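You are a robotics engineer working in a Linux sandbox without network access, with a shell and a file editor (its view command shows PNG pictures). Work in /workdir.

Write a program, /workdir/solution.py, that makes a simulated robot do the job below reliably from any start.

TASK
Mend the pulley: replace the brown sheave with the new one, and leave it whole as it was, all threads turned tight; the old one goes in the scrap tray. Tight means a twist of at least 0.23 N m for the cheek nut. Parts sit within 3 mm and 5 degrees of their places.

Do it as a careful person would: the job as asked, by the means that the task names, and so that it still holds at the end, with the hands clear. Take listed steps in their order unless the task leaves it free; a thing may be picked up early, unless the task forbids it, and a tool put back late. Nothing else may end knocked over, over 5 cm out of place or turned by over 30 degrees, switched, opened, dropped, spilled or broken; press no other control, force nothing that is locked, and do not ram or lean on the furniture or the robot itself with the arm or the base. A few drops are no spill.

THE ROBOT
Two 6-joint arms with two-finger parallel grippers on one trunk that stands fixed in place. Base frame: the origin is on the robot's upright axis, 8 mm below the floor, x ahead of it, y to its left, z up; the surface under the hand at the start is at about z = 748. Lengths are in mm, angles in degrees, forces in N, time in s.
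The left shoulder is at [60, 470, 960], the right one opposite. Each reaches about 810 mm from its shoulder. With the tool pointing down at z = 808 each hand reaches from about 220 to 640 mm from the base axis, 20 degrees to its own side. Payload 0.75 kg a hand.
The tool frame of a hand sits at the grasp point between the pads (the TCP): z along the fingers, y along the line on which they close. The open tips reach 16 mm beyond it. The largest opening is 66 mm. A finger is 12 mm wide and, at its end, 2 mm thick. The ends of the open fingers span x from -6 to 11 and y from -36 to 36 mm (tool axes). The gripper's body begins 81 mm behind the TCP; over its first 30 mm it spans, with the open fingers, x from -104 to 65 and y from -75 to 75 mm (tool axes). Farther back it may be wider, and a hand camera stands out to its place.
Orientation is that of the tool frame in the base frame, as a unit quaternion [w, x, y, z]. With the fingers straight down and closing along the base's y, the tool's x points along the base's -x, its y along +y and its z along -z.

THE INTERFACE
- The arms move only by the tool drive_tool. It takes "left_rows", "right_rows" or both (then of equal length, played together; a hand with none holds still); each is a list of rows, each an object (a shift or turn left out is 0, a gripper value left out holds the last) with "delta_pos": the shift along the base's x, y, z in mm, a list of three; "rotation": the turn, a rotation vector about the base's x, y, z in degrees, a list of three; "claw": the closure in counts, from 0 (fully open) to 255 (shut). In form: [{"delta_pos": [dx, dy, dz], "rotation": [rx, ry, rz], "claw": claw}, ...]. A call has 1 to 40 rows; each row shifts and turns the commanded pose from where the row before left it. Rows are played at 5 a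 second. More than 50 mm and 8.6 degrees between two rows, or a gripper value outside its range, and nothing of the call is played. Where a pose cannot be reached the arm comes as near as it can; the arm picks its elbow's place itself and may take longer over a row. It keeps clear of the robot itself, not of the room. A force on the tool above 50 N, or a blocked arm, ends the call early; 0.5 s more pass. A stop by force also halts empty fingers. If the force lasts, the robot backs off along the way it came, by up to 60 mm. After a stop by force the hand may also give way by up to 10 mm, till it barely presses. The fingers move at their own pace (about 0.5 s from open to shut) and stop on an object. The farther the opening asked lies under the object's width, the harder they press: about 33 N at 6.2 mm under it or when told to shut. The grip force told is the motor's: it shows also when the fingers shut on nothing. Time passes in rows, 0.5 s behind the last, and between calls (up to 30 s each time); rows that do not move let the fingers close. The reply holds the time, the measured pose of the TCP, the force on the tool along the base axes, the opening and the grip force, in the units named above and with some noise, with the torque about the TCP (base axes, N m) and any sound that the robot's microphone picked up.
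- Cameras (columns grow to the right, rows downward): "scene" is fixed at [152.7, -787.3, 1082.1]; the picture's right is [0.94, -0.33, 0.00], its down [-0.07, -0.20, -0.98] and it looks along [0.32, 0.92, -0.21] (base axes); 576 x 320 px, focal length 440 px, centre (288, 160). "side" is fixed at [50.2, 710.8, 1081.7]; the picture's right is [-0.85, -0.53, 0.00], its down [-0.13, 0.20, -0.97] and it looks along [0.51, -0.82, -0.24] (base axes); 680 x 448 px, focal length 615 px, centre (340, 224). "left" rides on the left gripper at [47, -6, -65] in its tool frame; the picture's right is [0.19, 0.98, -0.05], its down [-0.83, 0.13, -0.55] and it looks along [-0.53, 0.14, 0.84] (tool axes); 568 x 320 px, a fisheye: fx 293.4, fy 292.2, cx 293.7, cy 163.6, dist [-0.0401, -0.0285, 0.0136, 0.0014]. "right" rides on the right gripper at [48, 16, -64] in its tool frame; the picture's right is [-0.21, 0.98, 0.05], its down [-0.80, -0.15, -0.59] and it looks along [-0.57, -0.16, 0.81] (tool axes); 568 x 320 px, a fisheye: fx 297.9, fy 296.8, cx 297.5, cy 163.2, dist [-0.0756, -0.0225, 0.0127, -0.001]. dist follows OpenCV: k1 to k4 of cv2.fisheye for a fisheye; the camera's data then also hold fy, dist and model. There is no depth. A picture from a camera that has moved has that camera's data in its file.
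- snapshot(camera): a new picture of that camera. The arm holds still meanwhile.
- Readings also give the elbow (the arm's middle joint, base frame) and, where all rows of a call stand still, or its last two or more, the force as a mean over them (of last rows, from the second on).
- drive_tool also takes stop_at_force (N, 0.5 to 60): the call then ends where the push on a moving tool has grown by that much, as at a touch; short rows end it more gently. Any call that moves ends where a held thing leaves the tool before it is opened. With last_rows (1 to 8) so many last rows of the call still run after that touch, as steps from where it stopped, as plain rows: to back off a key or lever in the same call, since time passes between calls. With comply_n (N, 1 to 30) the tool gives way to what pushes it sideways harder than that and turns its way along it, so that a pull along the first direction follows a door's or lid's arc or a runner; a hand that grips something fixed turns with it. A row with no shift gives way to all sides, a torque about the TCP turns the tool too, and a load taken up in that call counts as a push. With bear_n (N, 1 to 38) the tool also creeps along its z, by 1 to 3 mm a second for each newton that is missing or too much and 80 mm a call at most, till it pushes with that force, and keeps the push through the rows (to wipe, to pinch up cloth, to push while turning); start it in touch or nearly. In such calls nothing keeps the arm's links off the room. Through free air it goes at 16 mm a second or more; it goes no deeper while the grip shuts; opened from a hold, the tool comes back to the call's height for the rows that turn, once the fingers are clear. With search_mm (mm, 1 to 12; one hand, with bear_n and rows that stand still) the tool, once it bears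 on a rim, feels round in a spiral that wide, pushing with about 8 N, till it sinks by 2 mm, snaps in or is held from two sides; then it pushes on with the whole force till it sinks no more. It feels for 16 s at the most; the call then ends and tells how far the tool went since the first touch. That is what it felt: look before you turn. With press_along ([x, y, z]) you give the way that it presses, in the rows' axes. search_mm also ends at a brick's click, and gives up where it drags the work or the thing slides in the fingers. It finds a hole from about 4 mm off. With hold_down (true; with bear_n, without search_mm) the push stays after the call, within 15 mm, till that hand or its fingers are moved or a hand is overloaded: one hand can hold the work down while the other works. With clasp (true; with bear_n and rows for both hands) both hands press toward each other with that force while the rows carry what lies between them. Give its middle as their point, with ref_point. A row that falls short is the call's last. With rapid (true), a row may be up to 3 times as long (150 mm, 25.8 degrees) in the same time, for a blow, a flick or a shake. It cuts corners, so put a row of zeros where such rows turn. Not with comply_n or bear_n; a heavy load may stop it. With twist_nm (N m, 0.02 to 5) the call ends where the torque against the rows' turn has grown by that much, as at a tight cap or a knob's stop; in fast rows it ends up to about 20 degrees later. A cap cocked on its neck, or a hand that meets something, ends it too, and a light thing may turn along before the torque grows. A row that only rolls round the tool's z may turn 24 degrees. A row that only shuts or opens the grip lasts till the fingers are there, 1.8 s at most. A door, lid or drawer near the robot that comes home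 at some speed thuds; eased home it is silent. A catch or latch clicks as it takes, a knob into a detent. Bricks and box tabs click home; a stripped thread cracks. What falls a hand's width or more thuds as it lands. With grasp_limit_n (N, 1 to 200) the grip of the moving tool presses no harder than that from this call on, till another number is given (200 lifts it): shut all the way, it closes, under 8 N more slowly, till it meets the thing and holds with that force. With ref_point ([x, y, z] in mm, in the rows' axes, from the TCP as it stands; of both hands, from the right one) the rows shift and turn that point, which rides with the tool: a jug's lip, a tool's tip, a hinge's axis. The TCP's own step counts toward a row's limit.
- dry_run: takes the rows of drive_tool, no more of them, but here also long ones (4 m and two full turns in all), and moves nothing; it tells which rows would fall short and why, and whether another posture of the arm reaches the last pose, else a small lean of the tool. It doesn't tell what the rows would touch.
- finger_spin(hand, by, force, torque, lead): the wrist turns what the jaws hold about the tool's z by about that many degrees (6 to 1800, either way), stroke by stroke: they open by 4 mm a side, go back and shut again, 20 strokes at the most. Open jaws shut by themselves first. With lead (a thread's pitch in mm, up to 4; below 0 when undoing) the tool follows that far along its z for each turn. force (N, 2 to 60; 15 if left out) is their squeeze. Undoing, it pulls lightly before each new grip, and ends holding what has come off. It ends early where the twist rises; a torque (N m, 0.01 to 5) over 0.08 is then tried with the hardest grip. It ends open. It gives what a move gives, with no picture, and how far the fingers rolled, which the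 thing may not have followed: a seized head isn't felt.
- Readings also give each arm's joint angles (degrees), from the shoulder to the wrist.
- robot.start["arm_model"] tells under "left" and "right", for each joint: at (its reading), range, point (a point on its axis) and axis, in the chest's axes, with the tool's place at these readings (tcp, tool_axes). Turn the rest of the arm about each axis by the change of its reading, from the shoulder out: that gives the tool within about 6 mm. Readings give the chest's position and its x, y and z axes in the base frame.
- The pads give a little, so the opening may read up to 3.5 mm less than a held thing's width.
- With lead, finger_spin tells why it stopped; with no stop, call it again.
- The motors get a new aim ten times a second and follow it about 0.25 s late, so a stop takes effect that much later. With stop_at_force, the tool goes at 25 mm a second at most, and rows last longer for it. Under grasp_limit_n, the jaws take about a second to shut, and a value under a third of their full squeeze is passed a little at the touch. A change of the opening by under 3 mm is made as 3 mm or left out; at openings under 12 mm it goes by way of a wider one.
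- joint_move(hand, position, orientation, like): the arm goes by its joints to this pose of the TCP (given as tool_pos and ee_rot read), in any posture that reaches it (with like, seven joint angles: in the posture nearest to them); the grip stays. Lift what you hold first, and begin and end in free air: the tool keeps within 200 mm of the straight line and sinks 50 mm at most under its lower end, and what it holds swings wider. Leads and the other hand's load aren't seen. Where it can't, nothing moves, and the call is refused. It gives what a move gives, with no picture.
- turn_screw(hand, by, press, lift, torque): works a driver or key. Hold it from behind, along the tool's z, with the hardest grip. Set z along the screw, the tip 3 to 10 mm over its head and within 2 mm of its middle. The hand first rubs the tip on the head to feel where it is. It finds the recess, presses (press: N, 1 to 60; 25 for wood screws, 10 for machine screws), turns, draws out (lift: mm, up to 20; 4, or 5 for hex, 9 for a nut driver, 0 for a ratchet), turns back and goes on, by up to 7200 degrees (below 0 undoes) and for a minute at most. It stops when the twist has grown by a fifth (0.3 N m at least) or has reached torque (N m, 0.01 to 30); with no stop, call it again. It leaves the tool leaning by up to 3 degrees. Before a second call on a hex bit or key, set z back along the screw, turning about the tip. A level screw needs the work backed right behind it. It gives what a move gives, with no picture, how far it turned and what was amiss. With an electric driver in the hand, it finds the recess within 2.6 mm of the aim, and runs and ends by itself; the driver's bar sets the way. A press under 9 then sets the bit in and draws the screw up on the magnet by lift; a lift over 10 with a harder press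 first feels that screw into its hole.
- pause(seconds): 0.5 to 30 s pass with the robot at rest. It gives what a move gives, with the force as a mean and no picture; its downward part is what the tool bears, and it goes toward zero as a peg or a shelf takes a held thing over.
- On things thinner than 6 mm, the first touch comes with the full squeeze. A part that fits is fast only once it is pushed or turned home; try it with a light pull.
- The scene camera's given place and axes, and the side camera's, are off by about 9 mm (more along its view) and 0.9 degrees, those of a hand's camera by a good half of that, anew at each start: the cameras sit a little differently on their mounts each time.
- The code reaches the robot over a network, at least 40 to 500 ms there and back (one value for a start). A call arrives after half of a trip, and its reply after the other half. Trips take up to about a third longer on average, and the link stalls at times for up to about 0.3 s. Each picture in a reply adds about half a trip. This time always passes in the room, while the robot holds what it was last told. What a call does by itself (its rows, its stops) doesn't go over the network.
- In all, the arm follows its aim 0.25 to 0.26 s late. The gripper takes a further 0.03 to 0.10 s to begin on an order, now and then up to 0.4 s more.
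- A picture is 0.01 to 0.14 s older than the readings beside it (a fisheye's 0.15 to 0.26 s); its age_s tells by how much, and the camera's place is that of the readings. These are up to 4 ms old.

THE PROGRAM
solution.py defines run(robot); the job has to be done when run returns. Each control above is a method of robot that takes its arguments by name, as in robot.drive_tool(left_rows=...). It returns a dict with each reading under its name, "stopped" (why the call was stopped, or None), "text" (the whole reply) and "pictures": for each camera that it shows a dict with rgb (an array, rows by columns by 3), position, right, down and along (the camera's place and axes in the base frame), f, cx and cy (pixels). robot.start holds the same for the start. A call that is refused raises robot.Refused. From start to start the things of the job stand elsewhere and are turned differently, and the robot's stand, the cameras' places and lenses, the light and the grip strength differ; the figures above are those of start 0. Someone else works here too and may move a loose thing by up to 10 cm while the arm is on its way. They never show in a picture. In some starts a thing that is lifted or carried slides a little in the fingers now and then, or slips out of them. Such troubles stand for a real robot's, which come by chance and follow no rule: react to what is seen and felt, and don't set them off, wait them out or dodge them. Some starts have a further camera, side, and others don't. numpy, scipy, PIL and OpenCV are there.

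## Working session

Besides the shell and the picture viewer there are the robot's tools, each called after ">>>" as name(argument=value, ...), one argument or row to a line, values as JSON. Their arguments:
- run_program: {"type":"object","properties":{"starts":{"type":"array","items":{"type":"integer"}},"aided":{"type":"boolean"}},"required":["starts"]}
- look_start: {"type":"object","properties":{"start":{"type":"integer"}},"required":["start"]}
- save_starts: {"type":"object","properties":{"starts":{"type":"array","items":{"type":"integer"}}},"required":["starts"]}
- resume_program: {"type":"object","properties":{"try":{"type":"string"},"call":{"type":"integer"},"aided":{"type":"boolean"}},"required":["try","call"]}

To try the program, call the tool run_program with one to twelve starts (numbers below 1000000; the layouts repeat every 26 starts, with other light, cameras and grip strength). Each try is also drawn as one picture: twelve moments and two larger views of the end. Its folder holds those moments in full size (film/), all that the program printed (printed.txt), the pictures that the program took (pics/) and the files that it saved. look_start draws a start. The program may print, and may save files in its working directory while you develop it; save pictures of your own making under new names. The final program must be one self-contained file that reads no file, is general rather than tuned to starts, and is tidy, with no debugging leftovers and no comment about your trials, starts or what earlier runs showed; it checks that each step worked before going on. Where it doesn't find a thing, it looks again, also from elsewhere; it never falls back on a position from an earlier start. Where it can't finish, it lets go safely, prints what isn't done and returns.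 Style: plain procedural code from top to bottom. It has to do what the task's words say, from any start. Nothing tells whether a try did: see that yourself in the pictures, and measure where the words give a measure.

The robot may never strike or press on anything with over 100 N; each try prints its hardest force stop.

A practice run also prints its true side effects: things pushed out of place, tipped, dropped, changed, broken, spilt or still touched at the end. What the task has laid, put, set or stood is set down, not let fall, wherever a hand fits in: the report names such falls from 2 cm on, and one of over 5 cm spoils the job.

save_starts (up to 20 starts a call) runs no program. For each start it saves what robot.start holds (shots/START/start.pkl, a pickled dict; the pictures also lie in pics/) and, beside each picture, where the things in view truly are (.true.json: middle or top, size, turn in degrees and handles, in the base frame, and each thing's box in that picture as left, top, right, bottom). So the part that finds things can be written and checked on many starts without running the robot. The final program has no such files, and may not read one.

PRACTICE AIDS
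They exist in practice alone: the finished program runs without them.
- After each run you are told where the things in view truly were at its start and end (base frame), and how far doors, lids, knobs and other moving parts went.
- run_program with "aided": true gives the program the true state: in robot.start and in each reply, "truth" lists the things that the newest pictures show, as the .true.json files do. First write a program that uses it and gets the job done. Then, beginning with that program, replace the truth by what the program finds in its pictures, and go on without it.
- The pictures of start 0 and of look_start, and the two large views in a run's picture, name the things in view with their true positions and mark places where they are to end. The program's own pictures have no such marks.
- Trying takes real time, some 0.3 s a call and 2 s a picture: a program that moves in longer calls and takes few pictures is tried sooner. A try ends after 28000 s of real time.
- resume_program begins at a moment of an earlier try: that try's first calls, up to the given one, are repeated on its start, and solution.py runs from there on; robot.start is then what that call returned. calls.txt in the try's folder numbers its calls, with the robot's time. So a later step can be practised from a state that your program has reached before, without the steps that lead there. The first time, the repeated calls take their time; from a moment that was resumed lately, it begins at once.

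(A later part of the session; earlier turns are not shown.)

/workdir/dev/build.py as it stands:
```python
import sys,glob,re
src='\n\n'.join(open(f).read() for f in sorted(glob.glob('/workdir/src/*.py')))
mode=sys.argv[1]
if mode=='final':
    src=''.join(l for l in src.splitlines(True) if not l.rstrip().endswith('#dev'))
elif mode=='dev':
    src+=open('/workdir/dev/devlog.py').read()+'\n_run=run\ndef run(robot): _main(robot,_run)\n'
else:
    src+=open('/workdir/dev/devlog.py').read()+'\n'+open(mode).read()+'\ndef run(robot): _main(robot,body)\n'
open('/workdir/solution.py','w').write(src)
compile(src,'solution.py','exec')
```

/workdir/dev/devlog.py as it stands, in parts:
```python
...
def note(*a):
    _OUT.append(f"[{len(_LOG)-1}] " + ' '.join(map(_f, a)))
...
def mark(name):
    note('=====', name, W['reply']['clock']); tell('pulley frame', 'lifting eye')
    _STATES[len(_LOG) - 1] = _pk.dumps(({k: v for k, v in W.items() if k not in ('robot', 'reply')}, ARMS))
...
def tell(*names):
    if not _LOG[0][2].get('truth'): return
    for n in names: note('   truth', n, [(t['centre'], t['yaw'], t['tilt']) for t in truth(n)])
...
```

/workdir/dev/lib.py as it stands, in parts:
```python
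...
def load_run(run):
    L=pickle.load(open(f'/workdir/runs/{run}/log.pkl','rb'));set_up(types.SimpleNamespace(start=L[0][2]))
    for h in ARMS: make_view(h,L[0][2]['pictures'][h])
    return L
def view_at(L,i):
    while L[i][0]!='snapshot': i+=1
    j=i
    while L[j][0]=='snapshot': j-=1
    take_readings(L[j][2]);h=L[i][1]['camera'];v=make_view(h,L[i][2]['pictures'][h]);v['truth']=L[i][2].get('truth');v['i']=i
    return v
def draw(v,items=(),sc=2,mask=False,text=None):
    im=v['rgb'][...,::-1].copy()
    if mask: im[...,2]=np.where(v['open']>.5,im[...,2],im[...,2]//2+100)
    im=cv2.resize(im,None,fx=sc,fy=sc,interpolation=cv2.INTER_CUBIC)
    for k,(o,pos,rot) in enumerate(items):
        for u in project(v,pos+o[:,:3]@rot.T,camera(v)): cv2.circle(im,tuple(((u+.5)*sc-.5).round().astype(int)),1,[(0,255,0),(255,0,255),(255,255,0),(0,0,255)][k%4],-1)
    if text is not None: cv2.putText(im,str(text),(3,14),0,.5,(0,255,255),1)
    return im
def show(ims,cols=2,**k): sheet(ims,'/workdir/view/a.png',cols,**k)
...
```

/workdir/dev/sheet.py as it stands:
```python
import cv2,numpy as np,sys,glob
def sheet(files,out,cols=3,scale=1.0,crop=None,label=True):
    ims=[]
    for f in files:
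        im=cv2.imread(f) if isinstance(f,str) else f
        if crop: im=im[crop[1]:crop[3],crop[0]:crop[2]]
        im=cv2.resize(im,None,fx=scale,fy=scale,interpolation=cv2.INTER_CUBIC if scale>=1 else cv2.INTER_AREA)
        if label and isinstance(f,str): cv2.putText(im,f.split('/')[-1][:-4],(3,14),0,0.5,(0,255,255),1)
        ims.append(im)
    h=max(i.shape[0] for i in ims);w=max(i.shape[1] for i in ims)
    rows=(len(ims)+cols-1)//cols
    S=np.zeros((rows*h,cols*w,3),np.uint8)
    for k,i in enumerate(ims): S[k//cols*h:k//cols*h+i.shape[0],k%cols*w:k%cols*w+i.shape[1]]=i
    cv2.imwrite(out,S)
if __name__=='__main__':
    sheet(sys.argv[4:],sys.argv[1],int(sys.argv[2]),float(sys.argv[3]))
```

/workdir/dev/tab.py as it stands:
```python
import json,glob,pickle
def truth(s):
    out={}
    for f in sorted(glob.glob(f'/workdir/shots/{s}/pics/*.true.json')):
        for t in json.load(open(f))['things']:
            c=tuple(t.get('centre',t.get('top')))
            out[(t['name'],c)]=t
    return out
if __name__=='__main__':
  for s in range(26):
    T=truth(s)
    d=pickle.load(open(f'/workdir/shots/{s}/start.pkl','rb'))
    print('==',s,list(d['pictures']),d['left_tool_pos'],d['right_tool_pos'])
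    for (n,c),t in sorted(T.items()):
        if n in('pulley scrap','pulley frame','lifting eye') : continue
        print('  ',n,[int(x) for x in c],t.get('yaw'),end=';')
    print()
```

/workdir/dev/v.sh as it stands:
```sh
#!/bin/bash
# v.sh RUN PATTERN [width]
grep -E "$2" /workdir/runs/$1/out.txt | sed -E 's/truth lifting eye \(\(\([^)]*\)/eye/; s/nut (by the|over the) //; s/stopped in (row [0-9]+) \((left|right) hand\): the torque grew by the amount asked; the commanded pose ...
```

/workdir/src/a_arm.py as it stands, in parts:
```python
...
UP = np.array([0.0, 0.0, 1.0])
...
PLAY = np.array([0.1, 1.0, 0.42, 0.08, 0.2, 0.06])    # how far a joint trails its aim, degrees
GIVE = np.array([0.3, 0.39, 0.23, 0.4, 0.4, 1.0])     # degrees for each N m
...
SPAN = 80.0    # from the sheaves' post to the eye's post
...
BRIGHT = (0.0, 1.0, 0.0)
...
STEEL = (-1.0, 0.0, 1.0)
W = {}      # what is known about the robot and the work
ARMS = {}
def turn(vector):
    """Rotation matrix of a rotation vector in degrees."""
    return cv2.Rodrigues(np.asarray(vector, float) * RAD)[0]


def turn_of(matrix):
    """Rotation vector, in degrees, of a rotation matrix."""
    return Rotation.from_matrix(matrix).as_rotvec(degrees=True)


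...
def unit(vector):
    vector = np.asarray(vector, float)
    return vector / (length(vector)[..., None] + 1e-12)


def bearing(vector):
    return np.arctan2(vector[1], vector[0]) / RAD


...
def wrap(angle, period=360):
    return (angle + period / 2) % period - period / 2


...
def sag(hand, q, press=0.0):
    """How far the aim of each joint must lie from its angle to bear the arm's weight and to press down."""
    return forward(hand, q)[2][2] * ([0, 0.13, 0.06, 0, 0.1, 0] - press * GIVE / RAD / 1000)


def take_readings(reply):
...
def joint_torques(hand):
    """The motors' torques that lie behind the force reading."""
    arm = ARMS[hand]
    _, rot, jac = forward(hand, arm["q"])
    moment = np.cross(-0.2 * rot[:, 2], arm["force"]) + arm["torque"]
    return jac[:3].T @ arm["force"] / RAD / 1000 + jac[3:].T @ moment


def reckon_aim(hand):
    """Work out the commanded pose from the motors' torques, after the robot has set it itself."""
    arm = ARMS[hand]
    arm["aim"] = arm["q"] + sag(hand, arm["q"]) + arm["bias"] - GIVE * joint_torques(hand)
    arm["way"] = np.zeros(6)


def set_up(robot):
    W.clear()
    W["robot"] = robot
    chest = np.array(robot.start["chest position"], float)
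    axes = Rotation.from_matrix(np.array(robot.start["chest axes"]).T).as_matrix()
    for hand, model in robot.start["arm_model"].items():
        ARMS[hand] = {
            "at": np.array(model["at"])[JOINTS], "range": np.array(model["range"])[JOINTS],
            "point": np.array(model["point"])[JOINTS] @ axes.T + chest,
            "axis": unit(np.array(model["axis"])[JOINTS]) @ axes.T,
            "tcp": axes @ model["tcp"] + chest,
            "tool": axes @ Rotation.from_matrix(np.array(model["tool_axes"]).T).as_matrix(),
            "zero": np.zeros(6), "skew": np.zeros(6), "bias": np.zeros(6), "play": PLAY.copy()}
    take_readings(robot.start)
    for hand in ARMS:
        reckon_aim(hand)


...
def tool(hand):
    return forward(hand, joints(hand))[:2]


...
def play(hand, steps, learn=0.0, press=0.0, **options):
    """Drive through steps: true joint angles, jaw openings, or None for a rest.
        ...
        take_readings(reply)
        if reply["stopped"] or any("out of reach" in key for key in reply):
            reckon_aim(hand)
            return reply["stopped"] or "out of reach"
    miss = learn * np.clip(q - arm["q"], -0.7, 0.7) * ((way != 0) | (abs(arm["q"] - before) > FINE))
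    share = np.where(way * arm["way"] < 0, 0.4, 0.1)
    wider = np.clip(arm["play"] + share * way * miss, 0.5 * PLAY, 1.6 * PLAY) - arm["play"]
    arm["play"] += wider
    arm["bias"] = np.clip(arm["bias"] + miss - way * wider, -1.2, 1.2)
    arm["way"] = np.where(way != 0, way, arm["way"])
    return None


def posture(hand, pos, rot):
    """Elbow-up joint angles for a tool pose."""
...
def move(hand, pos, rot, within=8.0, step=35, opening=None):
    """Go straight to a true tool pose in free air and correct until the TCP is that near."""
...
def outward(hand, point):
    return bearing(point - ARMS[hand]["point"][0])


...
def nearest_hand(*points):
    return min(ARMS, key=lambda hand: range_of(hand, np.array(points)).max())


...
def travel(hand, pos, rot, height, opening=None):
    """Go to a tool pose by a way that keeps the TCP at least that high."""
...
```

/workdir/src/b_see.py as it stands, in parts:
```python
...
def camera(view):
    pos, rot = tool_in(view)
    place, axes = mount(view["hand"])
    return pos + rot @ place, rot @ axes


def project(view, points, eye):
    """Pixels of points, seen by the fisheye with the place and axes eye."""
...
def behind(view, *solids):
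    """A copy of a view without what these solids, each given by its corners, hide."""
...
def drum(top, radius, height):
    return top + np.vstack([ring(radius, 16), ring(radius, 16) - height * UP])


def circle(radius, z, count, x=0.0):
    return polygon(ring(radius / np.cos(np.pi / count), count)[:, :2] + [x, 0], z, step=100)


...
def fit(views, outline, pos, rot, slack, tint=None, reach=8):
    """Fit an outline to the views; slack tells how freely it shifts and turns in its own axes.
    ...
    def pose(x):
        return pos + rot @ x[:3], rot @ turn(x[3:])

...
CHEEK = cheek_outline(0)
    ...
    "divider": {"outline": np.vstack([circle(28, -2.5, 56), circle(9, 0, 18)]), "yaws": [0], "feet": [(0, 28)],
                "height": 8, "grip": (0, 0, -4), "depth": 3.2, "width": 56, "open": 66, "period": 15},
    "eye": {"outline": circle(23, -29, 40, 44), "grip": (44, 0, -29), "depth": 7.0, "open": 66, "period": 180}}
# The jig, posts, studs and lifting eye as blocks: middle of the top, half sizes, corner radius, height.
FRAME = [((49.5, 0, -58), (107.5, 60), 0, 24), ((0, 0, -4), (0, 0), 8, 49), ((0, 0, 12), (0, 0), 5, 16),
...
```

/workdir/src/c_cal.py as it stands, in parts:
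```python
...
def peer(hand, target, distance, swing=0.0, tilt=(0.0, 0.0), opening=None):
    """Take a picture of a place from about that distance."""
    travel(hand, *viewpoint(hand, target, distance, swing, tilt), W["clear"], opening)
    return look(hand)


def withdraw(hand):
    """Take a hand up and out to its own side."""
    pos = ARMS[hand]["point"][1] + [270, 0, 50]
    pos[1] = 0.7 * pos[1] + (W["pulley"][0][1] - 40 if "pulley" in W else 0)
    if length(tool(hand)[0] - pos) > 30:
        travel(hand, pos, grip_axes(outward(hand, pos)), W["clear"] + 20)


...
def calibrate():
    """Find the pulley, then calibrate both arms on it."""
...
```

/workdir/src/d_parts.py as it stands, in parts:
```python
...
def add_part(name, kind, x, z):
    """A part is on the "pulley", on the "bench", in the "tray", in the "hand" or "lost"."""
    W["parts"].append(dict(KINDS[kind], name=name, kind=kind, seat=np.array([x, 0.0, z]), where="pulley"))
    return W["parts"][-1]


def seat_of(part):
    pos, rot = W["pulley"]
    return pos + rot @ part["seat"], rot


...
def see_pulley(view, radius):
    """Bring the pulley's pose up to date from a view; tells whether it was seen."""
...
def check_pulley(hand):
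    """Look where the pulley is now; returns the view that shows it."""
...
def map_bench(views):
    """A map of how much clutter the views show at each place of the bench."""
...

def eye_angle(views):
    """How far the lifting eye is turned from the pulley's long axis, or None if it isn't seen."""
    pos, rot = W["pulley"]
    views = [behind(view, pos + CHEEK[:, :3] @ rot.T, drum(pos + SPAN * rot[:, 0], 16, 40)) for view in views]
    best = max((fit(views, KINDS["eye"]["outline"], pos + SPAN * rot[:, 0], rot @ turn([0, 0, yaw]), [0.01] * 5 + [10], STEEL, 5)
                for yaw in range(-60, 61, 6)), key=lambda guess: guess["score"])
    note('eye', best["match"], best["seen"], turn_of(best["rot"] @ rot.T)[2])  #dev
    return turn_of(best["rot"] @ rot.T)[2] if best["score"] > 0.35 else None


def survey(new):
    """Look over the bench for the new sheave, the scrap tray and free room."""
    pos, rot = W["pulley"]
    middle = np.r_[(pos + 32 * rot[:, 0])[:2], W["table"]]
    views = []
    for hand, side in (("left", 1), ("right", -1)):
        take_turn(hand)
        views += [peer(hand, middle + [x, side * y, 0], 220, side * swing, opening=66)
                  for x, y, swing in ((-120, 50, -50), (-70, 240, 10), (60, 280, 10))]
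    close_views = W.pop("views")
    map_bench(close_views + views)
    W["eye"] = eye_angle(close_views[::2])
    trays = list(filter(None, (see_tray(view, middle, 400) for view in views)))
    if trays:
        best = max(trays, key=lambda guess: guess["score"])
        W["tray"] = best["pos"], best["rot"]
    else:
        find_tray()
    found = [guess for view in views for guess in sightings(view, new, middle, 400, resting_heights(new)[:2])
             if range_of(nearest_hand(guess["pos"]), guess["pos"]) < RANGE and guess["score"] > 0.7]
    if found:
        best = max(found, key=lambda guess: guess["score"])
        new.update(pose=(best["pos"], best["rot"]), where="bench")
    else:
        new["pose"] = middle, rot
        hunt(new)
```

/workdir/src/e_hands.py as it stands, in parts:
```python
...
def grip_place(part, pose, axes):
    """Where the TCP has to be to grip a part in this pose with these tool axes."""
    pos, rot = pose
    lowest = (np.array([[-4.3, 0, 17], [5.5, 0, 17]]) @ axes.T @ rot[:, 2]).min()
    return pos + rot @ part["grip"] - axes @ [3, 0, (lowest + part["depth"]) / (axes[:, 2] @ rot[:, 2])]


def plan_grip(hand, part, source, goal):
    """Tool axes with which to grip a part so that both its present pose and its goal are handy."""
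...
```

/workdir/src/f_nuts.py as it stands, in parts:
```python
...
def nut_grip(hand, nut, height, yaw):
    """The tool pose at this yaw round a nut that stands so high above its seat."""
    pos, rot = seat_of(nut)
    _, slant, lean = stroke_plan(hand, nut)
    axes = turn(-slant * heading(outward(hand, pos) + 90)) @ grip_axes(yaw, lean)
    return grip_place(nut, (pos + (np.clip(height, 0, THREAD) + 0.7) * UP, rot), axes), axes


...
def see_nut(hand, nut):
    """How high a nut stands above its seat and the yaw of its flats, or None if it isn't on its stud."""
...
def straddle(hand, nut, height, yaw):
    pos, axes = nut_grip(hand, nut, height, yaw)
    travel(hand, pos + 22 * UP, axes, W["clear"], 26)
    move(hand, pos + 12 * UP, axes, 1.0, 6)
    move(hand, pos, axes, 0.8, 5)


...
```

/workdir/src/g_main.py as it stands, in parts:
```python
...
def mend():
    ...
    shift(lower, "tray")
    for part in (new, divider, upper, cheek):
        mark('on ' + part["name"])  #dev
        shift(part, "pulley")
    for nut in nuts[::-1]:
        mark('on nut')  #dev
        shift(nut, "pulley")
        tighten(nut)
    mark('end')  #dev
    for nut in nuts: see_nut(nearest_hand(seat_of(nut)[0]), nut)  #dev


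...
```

View /workdir/view/a.png

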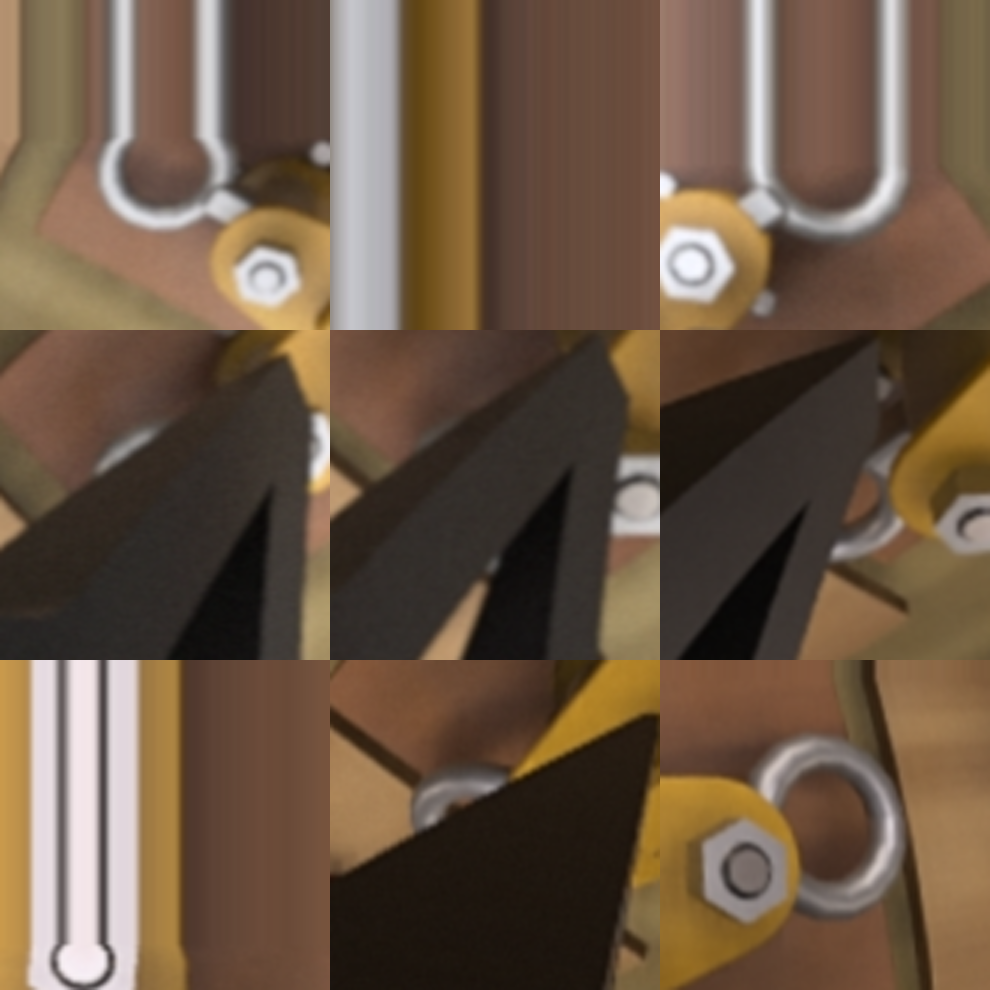

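```bash
cd /workdir && cat > dev/f2.py <<'E'
exec(open('/workdir/dev/lib.py').read())
def torus(view,pos,rot,R,r,cx,cz):
    eye=(camera(view)[0]-pos)@rot
    o=circle(R,cz,36,cx)
    n=unit(np.cross(o[:,3:6],eye-o[:,:3]))
    return np.vstack([np.c_[o[:,:3]+s*r*n,o[:,3:6],s*n,o[:,9]] for s in (1,-1)])
ims=[]
for run in ('013_start13','013_start20','013_start14'):
  L=load_run(run); S=pickle.load(open(f'/workdir/runs/{run}/states.pkl','rb'))
  k0=min(S); w,a=pickle.loads(S[k0]); W.update(w); ARMS.update(a)
  pos,rot=W['pulley']
  for i in [i for i in range(k0+8) if L[i][0]=='snapshot']:
    v=view_at(L,i)
    vv=behind(v, pos + CHEEK[:, :3] @ rot.T, drum(pos + SPAN * rot[:, 0], 16, 40))
    p=pos+SPAN*rot[:,0]
    res=[]
    for R,r,cx,cz,tint in ((19,4,44,-29,STEEL),(19,4,44,-29,BRIGHT),(19,4,44,-29,None),(20,4,44,-29,None),(20,4,45,-29,None)):
        o=torus(v,p,rot,R,r,cx,cz)
        g=fit([vv],o,p,rot,[1,0.01,1,0.01,0.01,10],tint,4)
        res.append((g['match'],turn_of(g['rot']@rot.T)[2],*((g['pos']-p)@rot)[[0,2]]))
    if g['seen']>0.55:
        print(run[-2:],i,round(g['seen'],2),*[np.round(r,1) for r in res])
        c=project(v,(pos+rot@[SPAN+44,0,-29])[None],camera(v))[0]
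        im=draw(v,[(o,g['pos'],g['rot'])],4)
        ims.append(cv2.getRectSubPix(im,(300,300),tuple(map(float,c*4))))
show(ims[:9],3)
E
python3 dev/f2.py | head -40
```

```text
13 6 0.99 [ 0.7  2.4 -0.4 -0.5] [ 0.4  2.2  0.2 -0.2] [ 0.4  2.2  0.3 -0.2] [ 0.5  3.5 -0.3 -0.1] [ 0.5  3.4 -1.2 -0.1]
13 8 0.64 [ 0.7  0.9 -0.1 -0.5] [ 0.4  0.  -0.4 -0.1] [ 0.4 -0.2 -0.4 -0.1] [ 0.4  2.2 -0.3 -0. ] [ 0.4  1.4 -0.8 -0.2]
13 22 0.75 [ 0.4  0.3 -0.9 -0.1] [0.5 1.1 1.9 0.3] [0.6 1.3 2.2 0.6] [0.5 2.5 1.  0.8] [0.5 2.4 0.4 0.3]
13 39 0.68 [0.6 1.1 0.9 0.8] [ 0.4  1.2  0.  -0.1] [0.5 1.1 0.1 0. ] [ 0.4  0.3 -0.1 -0.3] [0.5 1.7 1.5 0.8]
13 41 0.76 [ 0.4 -0.6 -0.3  0.4] [0.4 0.  1.6 0.2] [0.4 0.  1.6 0.4] [ 0.4 -0.2  2.1  1.2] [0.4 0.3 1.8 0.6]
13 52 0.93 [ 0.6  1.  -1.3 -0.7] [ 0.3  0.7 -0.4 -0.2] [ 0.4  0.9 -0.1 -0.2] [ 0.5  1.9 -0.9  0.5] [ 0.5  1.8 -1.8  0.7]
13 56 0.82 [ 0.7  2.4 -0.2 -0.1] [ 0.5  4.5 -1.2  0.7] [ 0.5  4.6 -1.3  0.7] [ 0.5  4.6 -0.5  0.1] [ 0.5  4.4 -1.   0.5]
13 58 0.64 [ 0.6  2.4  0.2 -0.5] [ 0.3  2.1 -1.7 -0.7] [ 0.4  2.6 -2.1 -0.8] [ 0.4  2.6 -0.8  0.3] [ 0.4  2.7 -1.5  0.1]
13 60 0.89 [ 0.5  2.2  0.8 -1.3] [ 0.4  0.9  0.8 -0.5] [ 0.3  1.   0.3 -0.9] [ 0.1  1.4 -0.7 -0.8] [ 0.3  2.7  0.3 -0.1]
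20 6 0.89 [0.4 0.3 0.6 0.2] [ 0.4  1.8 -0.5 -0.6] [ 0.4  1.8 -0.8 -0.6] [0.6 3.3 0.7 1.1] [ 0.5  3.3 -0.1  0.8]
20 8 0.94 [0.6 0.4 0.8 0. ] [ 0.5  1.   0.3 -0.7] [ 0.5  1.   0.2 -0.8] [0.5 2.9 0.6 1.1] [ 0.5  3.  -0.2  0.9]
20 16 0.88 [ 0.5 -0.6  0.3 -0.5] [ 0.5  2.2  2.1 -0.1] [ 0.5  2.3  2.2 -0.1] [ 0.5  1.7  1.1 -0.3] [ 0.5  1.6  0.2 -0.4]
20 18 0.58 [ 0.4 -0.1  1.3  0.1] [ 0.4  1.8  0.8 -0.7] [ 0.4  1.8  0.7 -0.6] [ 0.3  1.2 -0.9 -0.8] [ 0.3 -0.3  0.4  0.1]
20 22 0.6 [ 0.5 -0.6  0.1  0.6] [0.5 0.4 2.1 1.7] [ 0.5 -1.   0.3  0.8] [ 0.4 -1.4 -0.  -0.3] [ 0.5 -1.4 -0.2 -0.8]
20 35 0.68 [0.6 1.2 0.6 0.2] [0.5 1.4 0.8 0.1] [ 0.5  1.6  0.4 -0.1] [0.4 2.8 1.  0.8] [0.4 2.8 0.5 0.4]
20 41 0.64 [ 0.5 -0.5  0.   0.8] [ 0.4 -0.3  1.9  1. ] [ 0.5 -0.3 -0.3 -0.4] [ 0.5  1.1 -0.9 -0.6] [ 0.4  1.  -1.4 -1.1]
20 53 0.94 [ 0.6  1.2 -0.1 -0.7] [ 0.4  1.  -0.4 -0.4] [ 0.4  0.8  0.  -0.4] [0.5 2.6 0.1 0.7] [ 0.5  2.4 -0.8  0.8]
20 57 0.83 [ 0.8 -1.1 -0.6  0.1] [ 0.5 -0.3 -0.3 -0. ] [ 0.5 -0.3 -0.1 -0.2] [ 0.4  1.3 -0.8  0.8] [ 0.5  1.1 -1.3  1.2]
20 59 0.62 [ 0.4 -0.1  0.2  0.5] [ 0.4  0.7  0.5 -0.1] [ 0.4  1.1 -0.4 -0.7] [0.4 1.9 0.7 0.9] [0.5 2.  0.  0.4]
20 61 0.88 [ 0.4 -0.8  1.1  0.1] [ 0.4  0.5  0.9 -0.5] [0.4 0.1 1.  0. ] [ 0.3  1.3 -1.3 -1.3] [ 0.3  1.8  0.8 -0.9]
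20 63 0.57 [ 0.4 -1.1 -0.7 -0.3] [ 0.5 -0.6 -0.8  0.1] [ 0.5 -0.7 -0.9 -0.1] [ 0.5 -0.4  0.2 -1.1] [ 0.5 -0.5 -0.6 -0.9]
14 3 0.83 [ 0.8  2.8  1.3 -0.1] [ 0.5  3.1 -0.  -0.4] [ 0.5  3.2 -0.2 -0.5] [0.5 3.7 1.1 0.2] [ 0.5  3.8  0.3 -0.1]
14 6 0.93 [ 0.8  0.4 -0.6  0. ] [ 0.4  0.5  0.1 -0.2] [ 0.4  0.4  0.3 -0.1] [ 0.5  1.8 -0.4  0.3] [ 0.5  1.7 -1.3  0.6]
14 21 0.67 [0.6 0.4 0.3 0.5] [0.5 1.3 0.9 0. ] [0.5 1.4 0.9 0.1] [ 0.3  2.6 -0.3 -0.5] [ 0.3  2.6 -0.1 -0.5]
14 23 0.92 [ 0.4 -0.6  0.9  0.3] [ 0.3 -0.8  1.1  0.3] [ 0.3 -0.4  1.   0.2] [ 0.3 -1.3 -0.8 -0.6] [ 0.4 -0.6  1.2 -0. ]
14 25 0.56 [ 0.7 -0.3  0.   1. ] [0.5 0.4 2.1 1.4] [ 0.5  0.2 -0.6 -0.7] [ 0.5 -1.1  1.   0.4] [ 0.5 -1.1  0.6 -0. ]
14 28 0.83 [ 0.7  2.  -0.2 -0.4] [ 0.4  1.4 -0.3 -0.2] [ 0.5  1.3 -0.3 -0.4] [0.6 3.  0.1 0.6] [ 0.6  3.  -0.8  0.6]
14 36 0.67 [0.4 0.2 1.2 0.1] [ 0.5  0.6  1.  -0.3] [ 0.5  0.5  0.9 -0.4] [ 0.5  1.8  1.6 -0.3] [ 0.5  1.8  0.8 -0.2]
14 42 0.81 [0.5 0.4 0.9 0.3] [ 0.3  0.9 -0.9 -0.8] [ 0.5  0.2 -1.  -0.5] [ 0.5  0.5 -1.7 -1.2] [ 0.4  0.4 -1.8 -1.9]
14 54 0.93 [ 0.7  0.5 -1.2  0.1] [ 0.3  0.7 -0.7  0. ] [ 0.5  1.3  0.  -0.2] [ 0.5  2.1 -1.   0.6] [ 0.5  2.  -1.9  0.8]
14 56 0.78 [ 0.7 -0.  -1.8  1. ] [ 0.5  0.3 -1.1  1. ] [ 0.5  0.3 -0.9  1. ] [ 0.5  1.2 -1.4  1.1] [ 0.5  0.7 -1.8  1.4]
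14 61 0.86 [ 0.7  1.5  1.  -0.7] [ 0.4  1.6 -0.9 -0.5] [ 0.5  1.1 -1.2 -0.4] [ 0.4  1.4 -1.2 -1.4] [ 0.3  1.4 -1.6 -1.5]
14 63 0.69 [ 0.5 -0.3 -0.2  1. ] [0.4 1.  2.1 1.1] [ 0.4  0.1 -0.8 -0.7] [ 0.4 -0.5  1.  -0.2] [ 0.4 -0.5  0.3 -0.5]
14 65 0.94 [ 0.5  1.5  0.5 -0.1] [ 0.3  1.4 -0.  -1. ] [ 0.4  1.3 -0.7 -0.8] [ 0.3  0.3  0.5 -0.9] [ 0.3  2.4 -0.4 -0.7]
```

View /workdir/view/a.png

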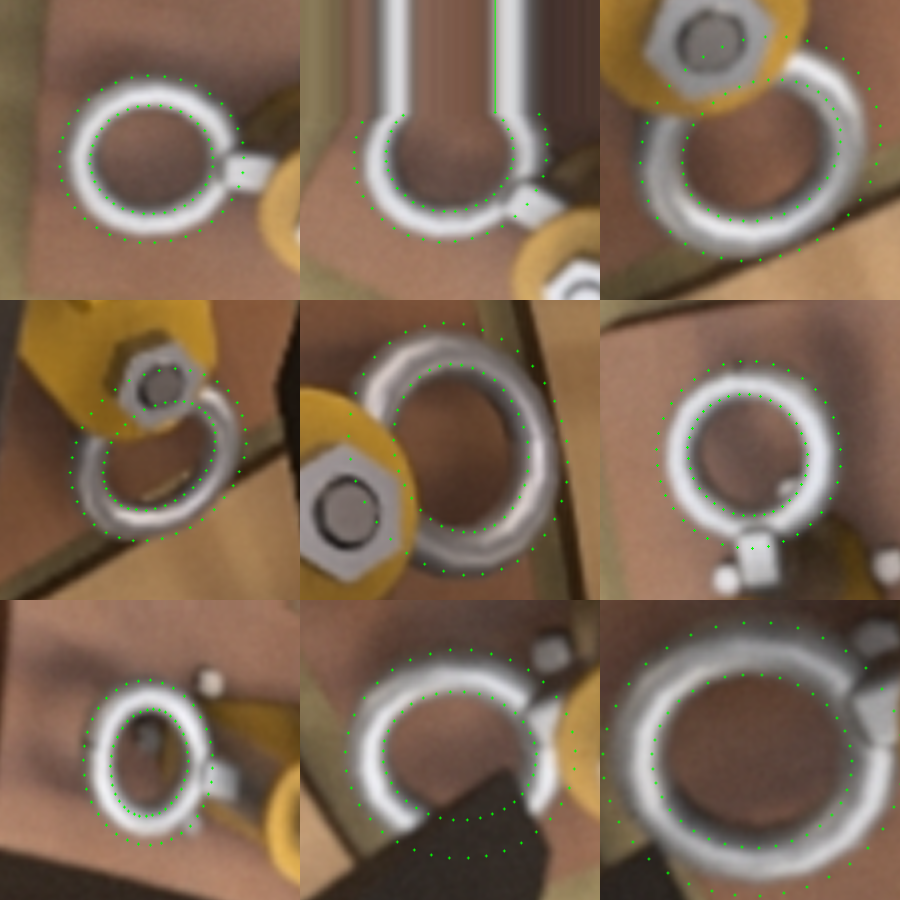

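```bash
cd /workdir && cat > dev/f3.py <<'E'
exec(open('/workdir/dev/lib.py').read())
import itertools
def torus(view,pos,rot,R,r,cx,cz):
    eye=(camera(view)[0]-pos)@rot
    o=circle(R,cz,36,cx)
    n=unit(np.cross(o[:,3:6],eye-o[:,:3]))
    return np.vstack([np.c_[o[:,:3]+s*r*n,o[:,3:6],s*n,o[:,9]] for s in (1,-1)])
acc={}
for run in ('013_start13','013_start20','013_start14'):
  L=load_run(run); S=pickle.load(open(f'/workdir/runs/{run}/states.pkl','rb'))
  k0=min(S); w,a=pickle.loads(S[k0]); W.update(w); ARMS.update(a)
  pos,rot=W['pulley']
  for i in [i for i in range(8,k0+8) if L[i][0]=='snapshot']:
    v=view_at(L,i)
    vv=behind(v, pos + CHEEK[:, :3] @ rot.T, drum(pos + SPAN * rot[:, 0], 16, 40))
    p=pos+SPAN*rot[:,0]
    if fit([vv],torus(v,p,rot,18,4,44,-29),p,rot,[.01]*5+[10],STEEL,4)['seen']<.6: continue
    for key in itertools.product((18,18.5,19),(4,4.5),(43,44,45),(-29,-28)):
        g=fit([vv],torus(v,p,rot,*key),p,rot,[.01]*5+[10],STEEL,4)
        acc.setdefault(key,[]).append((g['match'],turn_of(g['rot']@rot.T)[2]))
for k in sorted(acc,key=lambda k:-np.mean(acc[k],0)[0])[:8]:
    a=np.array(acc[k]); print(k,a.mean(0),a.std(0),a[:,0].min())
E
python3 dev/f3.py | head -40
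```

```text
(18.5, 4.5, 44, -28) [ 0.78 -0.  ] [0.13 0.67] 0.35714285714285715
(19, 4.5, 44, -28) [0.7  0.01] [0.15 0.71] 0.2830188679245283
(19, 4.5, 44, -29) [0.68 0.34] [0.15 0.82] 0.3018867924528302
(18.5, 4.5, 44, -29) [0.67 0.33] [0.18 0.81] 0.34
(18.5, 4.5, 45, -29) [0.63 0.36] [0.22 0.8 ] 0.2647058823529412
(19, 4.5, 45, -29) [0.62 0.43] [0.2  0.87] 0.23880597014925373
(18.5, 4.5, 45, -28) [0.61 0.  ] [0.22 0.68] 0.26666666666666666
(19, 4.5, 45, -28) [0.55 0.09] [0.18 0.75] 0.2727272727272727
```

```bash
cd /workdir
for s in 13 14 20; do dev/v.sh 013_start$s '(take|hold|put) (divider|.*sheave )' 120 | head -24; echo; done
python3 - <<'E'
import sys; sys.path.insert(0,'dev')
from tab import truth
o=[]
for s in range(26):
    T={n:t for (n,c),t in truth(s).items()}
    if 'lifting eye' in T and 'pulley frame' in T: o.append((T['pulley frame']['yaw'],T['lifting eye']['yaw']-T['pulley frame']['yaw']))
print(o)
E
```

```text
[262] take upper sheave left [-0.3 0.9 -0.9] 54.3 lean 12 roll 4.3
[265] hold upper sheave 0.75 0.82 [1.06 0.71 0.08] [-0.27 -0.1 -0. ] 54.3
[270] put upper sheave bench 7.67 521.9
[285] take divider left [-0.4 1.5 -0.9] 54.6 lean 9 roll 4.7
[288] hold divider 0.93 0.86 [ 0.23 0.52 -0.56] [-0.2 -0.89 -0. ] 54.6
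[294] put divider bench 5.8 552.3
[306] take lower sheave left [ 0.3 -0.2 0.1] 54.3 lean 9 roll 5.1
[309] hold lower sheave 0.76 0.79 [-0.58 0.18 0.58] [ 0.05 -0.66 0. ] 54.3
[317] put lower sheave bench -0.28 582.5
[332] take lower sheave right [ 0.8 -0.4 0.9] 55.2 lean 5.06 roll -1.2
[335] hold lower sheave 0.65 0.83 [ 1.07 -0.33 -1.02] [-0.3 -3.24 -0.01] 55.2
[350] put lower sheave tray -2.83 625.9
[366] take new sheave left [-0.5 0.7 -0.4] 54.3 lean 9 roll 6.2
[369] hold new sheave 0.83 0.82 [ 0.99 0.03 -1.97] [ 0.39 -1.81 0.01] 54.3
[395] put new sheave pulley 1.31 676.3
[409] take divider left [-0.6 0.5 0.2] 54.6 lean 10.46 roll -1.5
[412] hold divider 0.8 0.85 [2.55 0.53 0.67] [-0.47 0.67 0. ] 54.6
[436] put divider pulley -0.48 720.4
[449] take upper sheave left [0.7 0.4 0.5] 54.6 lean 9 roll 11.2
[452] hold upper sheave 0.8 0.82 [ 1.07 0.25 -0.55] [-0.14 -0.52 -0. ] 54.6
[470] put upper sheave pulley 0.6 759.3

[266] take upper sheave left [-0.1 0.1 -0.9] 54.6 lean 0 roll -5.3
[269] hold upper sheave 0.73 0.8 [ 1.61 0.59 -2.03] [ 0.11 -2.22 0. ] 54.6
[275] put upper sheave bench 5.87 532.6
[293] take divider left [-0.8 1. -1.5] 54.9 lean 0 roll -5.4
[296] hold divider 0.82 0.86 [-0.43 0.37 -0.2 ] [-0.65 -3.16 -0.02] 54.6
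[305] put divider bench 18.9 574.6
[308] hold divider 0.51 0.81 [1.49 0.05 3.56] [ 0.21 7.03 -0.01] 54.3
[317] put divider bench 20.08 591.3
[320] hold divider 0.38 0.84 [ 0.91 0.35 -5.46] [-0.03 6.28 -0. ] 54.3
[329] put divider bench 17.35 607.5
[332] hold divider 0.42 0.82 [ 3.68 0.5 -2.03] [ 0.22 3.62 -0.01] 54.3
[337] put divider bench 14.06 619.4
[340] hold divider 0.48 0.78 [2.82 0. 1.86] [ 0.36 7.3 -0.02] 54.3
[344] put divider bench 12.84 630.4
[362] take lower sheave left [-0.2 0.4 -1.4] 15.4 lean 0 roll -5.4
[378] take lower sheave left [ 0.3 0.3 -1.2] 15.4 lean 0 roll -5.4
[394] take lower sheave left [ 0.5 -0.2 -1.2] 15.4 lean 0 roll -5.9
[409] take lower sheave left [ 0.1 0.2 -1.4] 15.4 lean 0 roll -4.2
[428] take lower sheave left [-0.6 -0. -1.4] 15.4 lean 0 roll -4.5
[445] take lower sheave left [-0.1 0.3 -1.3] 15.4 lean 0 roll -6.0
[464] take lower sheave left [-0.4 0.3 -1.4] 15.4 lean 0 roll -6.2
[487] take lower sheave left [-0.9 0.6 -1.4] 15.4 lean 0 roll -6.0
[507] take lower sheave left [-0.5 0.3 -1.5] 15.4 lean 0 roll -4.4
[528] take lower sheave left [-0.6 0. -1.6] 15.4 lean 0 roll -4.6

[210] take upper sheave right [-0.4 -0.7 -1.2] 54.2 lean 0 roll -0.6
[213] hold upper sheave 0.77 0.8 [-3.04 0.46 -1.22] [ 0.1 1.67 -0. ] 54.2
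[218] put upper sheave bench 7.29 498.9
[230] take divider right [-0.1 -0.2 -0.6] 54.6 lean 0 roll 0.2
[233] hold divider 0.79 0.86 [-0.72 0.44 0. ] [-0.05 0.9 0. ] 54.6
[242] put divider bench -0.49 536.9
[251] take lower sheave right [-0.2 -0.3 -1.3] 54.2 lean 0 roll -0.1
[254] hold lower sheave 0.81 0.79 [-1.02 0.06 0.92] [-0.21 0.44 0. ] 54.2
[269] put lower sheave tray 0.24 580.6
[281] take new sheave left [-0.2 -0.2 -0.8] 54.6 lean 0 roll 4.7
[284] hold new sheave 0.89 0.82 [-0.05 0.2 -0.58] [ 0.04 -1.43 0. ] 54.6
[292] put new sheave bench 0.76 619.5
[306] take new sheave right [ 0.4 0.2 -0.7] 54.2 lean 0 roll 4.7
[309] hold new sheave 0.91 0.82 [-0.26 -0.09 0.93] [-0.08 -1.2 -0. ] 54.2
[337] put new sheave pulley 0.93 686.0
[364] take divider right [ 0.3 -0.1 -0.8] 54.6 lean 0 roll 8.8
[367] hold divider 0.83 0.84 [-0.61 -0.03 0.05] [-0.87 -1.65 -0.01] 54.6
[388] put divider pulley 0.22 764.5
[401] take upper sheave right [-0.1 -0.1 -1.1] 54.6 lean 0 roll 8.7
[404] hold upper sheave 0.78 0.82 [ 0.04 -0. -0.3 ] [-0.3 -2.15 -0. ] 54.6
[424] put upper sheave pulley 0.51 818.1

[(-90.0, 0.0), (-71.0, 0.0), (-84.0, 0.0), (-83.0, 0.0), (-76.0, 0.0), (-89.0, 0.0), (-79.0, 0.0), (-92.0, 0.0), (-75.0, 0.0), (-104.0, 0.0), (-104.0, 0.0), (-88.0, 0.0), (-87.0, 0.0), (-91.0, 0.0), (-94.0, 0.0), (-93.0, 0.0), (-86.0, 0.0), (-93.0, 0.0), (-92.0, 0.0), (-78.0, 0.0), (-85.0, 0.0), (-69.0, 0.0), (-84.0, 0.0), (-80.0, 0.0), (-94.0, 0.0), (-101.0, 0.0)]
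```

```bash
cd /workdir && python3 - <<'E'
import re
def sub(f,a,b):
    s=open(f).read(); assert s.count(a)==1,(f,a,s.count(a)); open(f,'w').write(s.replace(a,b))
f='src/a_arm.py'
sub(f,'''def reckon_aim(hand):
    """Work out the commanded pose from the motors' torques, after the robot has set it itself."""
    arm = ARMS[hand]
    arm["aim"] = arm["q"] + sag(hand, arm["q"]) + arm["bias"] - GIVE * joint_torques(hand)
    arm["way"] = np.zeros(6)
''','''def felt_aim(hand):
    """The joint angles that the motors aim at, worked out from their torques."""
    arm = ARMS[hand]
    return arm["q"] + sag(hand, arm["q"]) - GIVE * joint_torques(hand)


def reset_aim(hand):
    ARMS[hand].update(aim=felt_aim(hand), bias=np.zeros(6), way=np.zeros(6))
''')
sub(f,'''"zero": np.zeros(6), "skew": np.zeros(6), "bias": np.zeros(6), "play": PLAY.copy()}
    take_readings(robot.start)
    for hand in ARMS:
        reckon_aim(hand)''','''"zero": np.zeros(6), "skew": np.zeros(6), "play": PLAY.copy()}
    take_readings(robot.start)
    for hand in ARMS:
        reset_aim(hand)''')
sub(f,'''            reckon_aim(hand)
            return reply''','''            take_readings(W["robot"].pause(seconds=0.5))
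            reset_aim(hand)
            return reply''')
sub(f,'''    arm["bias"] = np.clip(arm["bias"] + miss - way * wider, -1.2, 1.2)
''','''    drift = learn * np.clip(felt_aim(hand) - arm["aim"], -2, 2) / 2
    arm["aim"] = arm["aim"] + drift
    arm["bias"] = np.clip(arm["bias"] + drift + miss - way * wider, -1.2, 1.2)
''')
f='src/b_see.py'
sub(f,'''"grip": (0, 0, -4), "depth": 3.2, "width": 56, "open": 66, "period": 15},
    "eye": {"outline": circle(23, -29, 40, 44), "grip": (44, 0, -29), "depth": 7.0, "open": 66, "period": 180}}
''','''"grip": (0, 0, -4), "depth": 1.8, "width": 56, "open": 66, "period": 15}}
# The lifting eye swivels round its post; its outline is the middle line of its round bar.
EYE = {"outline": circle(18.5, -28, 36, 44), "bar": 4.5, "grip": (44, 0, -28), "depth": 7.0, "open": 66, "period": 180}
''')
f='src/d_parts.py'
s=open(f).read()
a=s.index('def eye_angle'); b=s.index('def survey')
s=s[:a]+s[b:]
s=s.replace('''    close_views = W.pop("views")
    map_bench(close_views + views)
    W["eye"] = eye_angle(close_views[::2])
''','''    map_bench(W.pop("views") + views)
''')
open(f,'w').write(s)
open('src/f_nuts.py','a').write('''

# ---------------------------------------------------------------- the lifting eye

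def eye_pose(angle):
    pos, rot = W["pulley"]
    return pos + SPAN * rot[:, 0], rot @ turn([0, 0, angle])


def eye_angle(hand):
    """How far the lifting eye is turned from the pulley's long axis, or None if it isn't seen."""
    check_pulley(hand)
    pivot, rot = eye_pose(0)
    target = pivot + rot @ [10, 0, -20]
    view = peer(hand, target, 110, wrap(bearing(-rot[:, 0]) - outward(hand, target)), opening=66)
    see_pulley(view, 5)
    pos, rot = W["pulley"]
    view = behind(view, pos + CHEEK[:, :3] @ rot.T, drum(pivot + 12 * UP, 14, 65))
    middle, found = EYE["outline"], []
    for pivot, axes in map(eye_pose, range(-90, 91, 5)):
        out = unit(np.cross(middle[:, 3:6], (camera(view)[0] - pivot) @ axes - middle[:, :3]))
        outline = np.vstack([np.c_[middle[:, :3] + side * EYE["bar"] * out, middle[:, 3:6], side * out, middle[:, 9]]
                             for side in (-1, 1)])
        found.append(fit([view], outline, pivot, axes, [0.5, 0.01, 0.5, 0.01, 0.01, 10], STEEL, 4))
    best = max(found, key=lambda guess: guess["score"])
    note('eye', best["match"], best["seen"], turn_of(best["rot"] @ rot.T)[2])  #dev
    tell('pulley frame', 'lifting eye')  #dev
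    return turn_of(best["rot"] @ rot.T)[2] if best["score"] > 0.4 else None


def swing_eye(hand, start, end):
    """Lead the lifting eye round between loosely closed fingers."""
    poses = [eye_pose(angle) for angle in np.linspace(start, end, int(abs(end - start) / 4) + 2)]
    grip = poses[0][1].T @ plan_grip(hand, EYE, poses[0], poses[-1])
    way = [(grip_place(EYE, pose, pose[1] @ grip), pose[1] @ grip) for pose in poses]
    travel(hand, way[0][0] + 30 * UP, way[0][1], W["clear"], 66)
    move(hand, *way[0], 3.0, 10)
    play(hand, [54.0] + [posture(hand, *pose) for pose in way])
    move(hand, *way[-1], 0.6, 4)
    play(hand, [45.5, None])
    note('  pinch', ARMS[hand]["opening"], tool(hand)[0] - way[-1][0])  #dev
    play(hand, [66.0])


def straighten_eye():
    """Bring the lifting eye back in line with the pulley if the work has swung it aside."""
    hand = nearest_hand(eye_pose(0)[0] + eye_pose(0)[1] @ EYE["grip"])
    for _ in range(6):
        angle = eye_angle(hand)
        if angle is not None and abs(angle) < 2:
            return
        if angle is not None:
            swing_eye(hand, angle, 0)
    raise RuntimeError("the lifting eye is not in line with the pulley")
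''')
sub('src/g_main.py','''    mark('end')  #dev
''','''    mark('eye')  #dev
    straighten_eye()
    mark('end')  #dev
''')
E
cat > dev/t5.py <<'E'
def body(robot):
    set_up(robot)
    assert calibrate()
    W["parts"] = []
    nuts = [add_part("nut by the eye", "nut", SPAN, 8), add_part("nut over the sheaves", "nut", 0, 8)]
    W["cheek"] = add_part("upper cheek", "cheek", 0, 0)
    W.pop("views")
    mark('cal')
    hand = nearest_hand(eye_pose(0)[0] + eye_pose(0)[1] @ EYE["grip"])
    a = eye_angle(hand)
    swing_eye(hand, a, 22 if int(W["pulley"][0][0]) % 2 else -22)
    straighten_eye()
    for nut, claw in zip(nuts, (0.0, 14.5)):
        mark('nut')
        hand = nearest_hand(seat_of(nut)[0])
        height, yaw = see_nut(hand, nut)
        out = outward(hand, seat_of(nut)[0])
        yaw = out + 30 + wrap(yaw - out - 30, 60)
        straddle(hand, nut, 0, yaw)
        play(hand, [0.0, None])
        def step(y, tag):
            play(hand, [posture(hand, *nut_grip(hand, nut, 0, y)), None])
            note(tag, y - yaw, wrap(bearing(-tool(hand)[1][:, 0]) - yaw), joint_torques(hand)[5], ARMS[hand]["torque"][2], ARMS[hand]["opening"], W["reply"][hand + "_grasp_force"], (tool(hand)[0] - nut_grip(hand, nut, 0, y)[0]).round(1))
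        for d in (1, 2, 3, 4, 6, 8, 10, 14, 20, 26, 32, 40): step(yaw + d, 'lo')
        play(hand, [26.0])
        height, y2 = see_nut(hand, nut)
        y2 = yaw + 40 + wrap(y2 - yaw - 40, 60)
        note('nut followed', y2 - yaw)
        straddle(hand, nut, 0, y2)
        play(hand, [claw, None])
        for y in np.arange(y2 - 3, yaw - 85, -3): step(y, 'ti')
        play(hand, [26.0])
        height, y3 = see_nut(hand, nut)
        note('nut ended', wrap(y3 - yaw + 25, 60) - 25)
    for hand in ARMS: withdraw(hand)
E
python3 dev/build.py dev/t5.py
```

```text
(no output)
```

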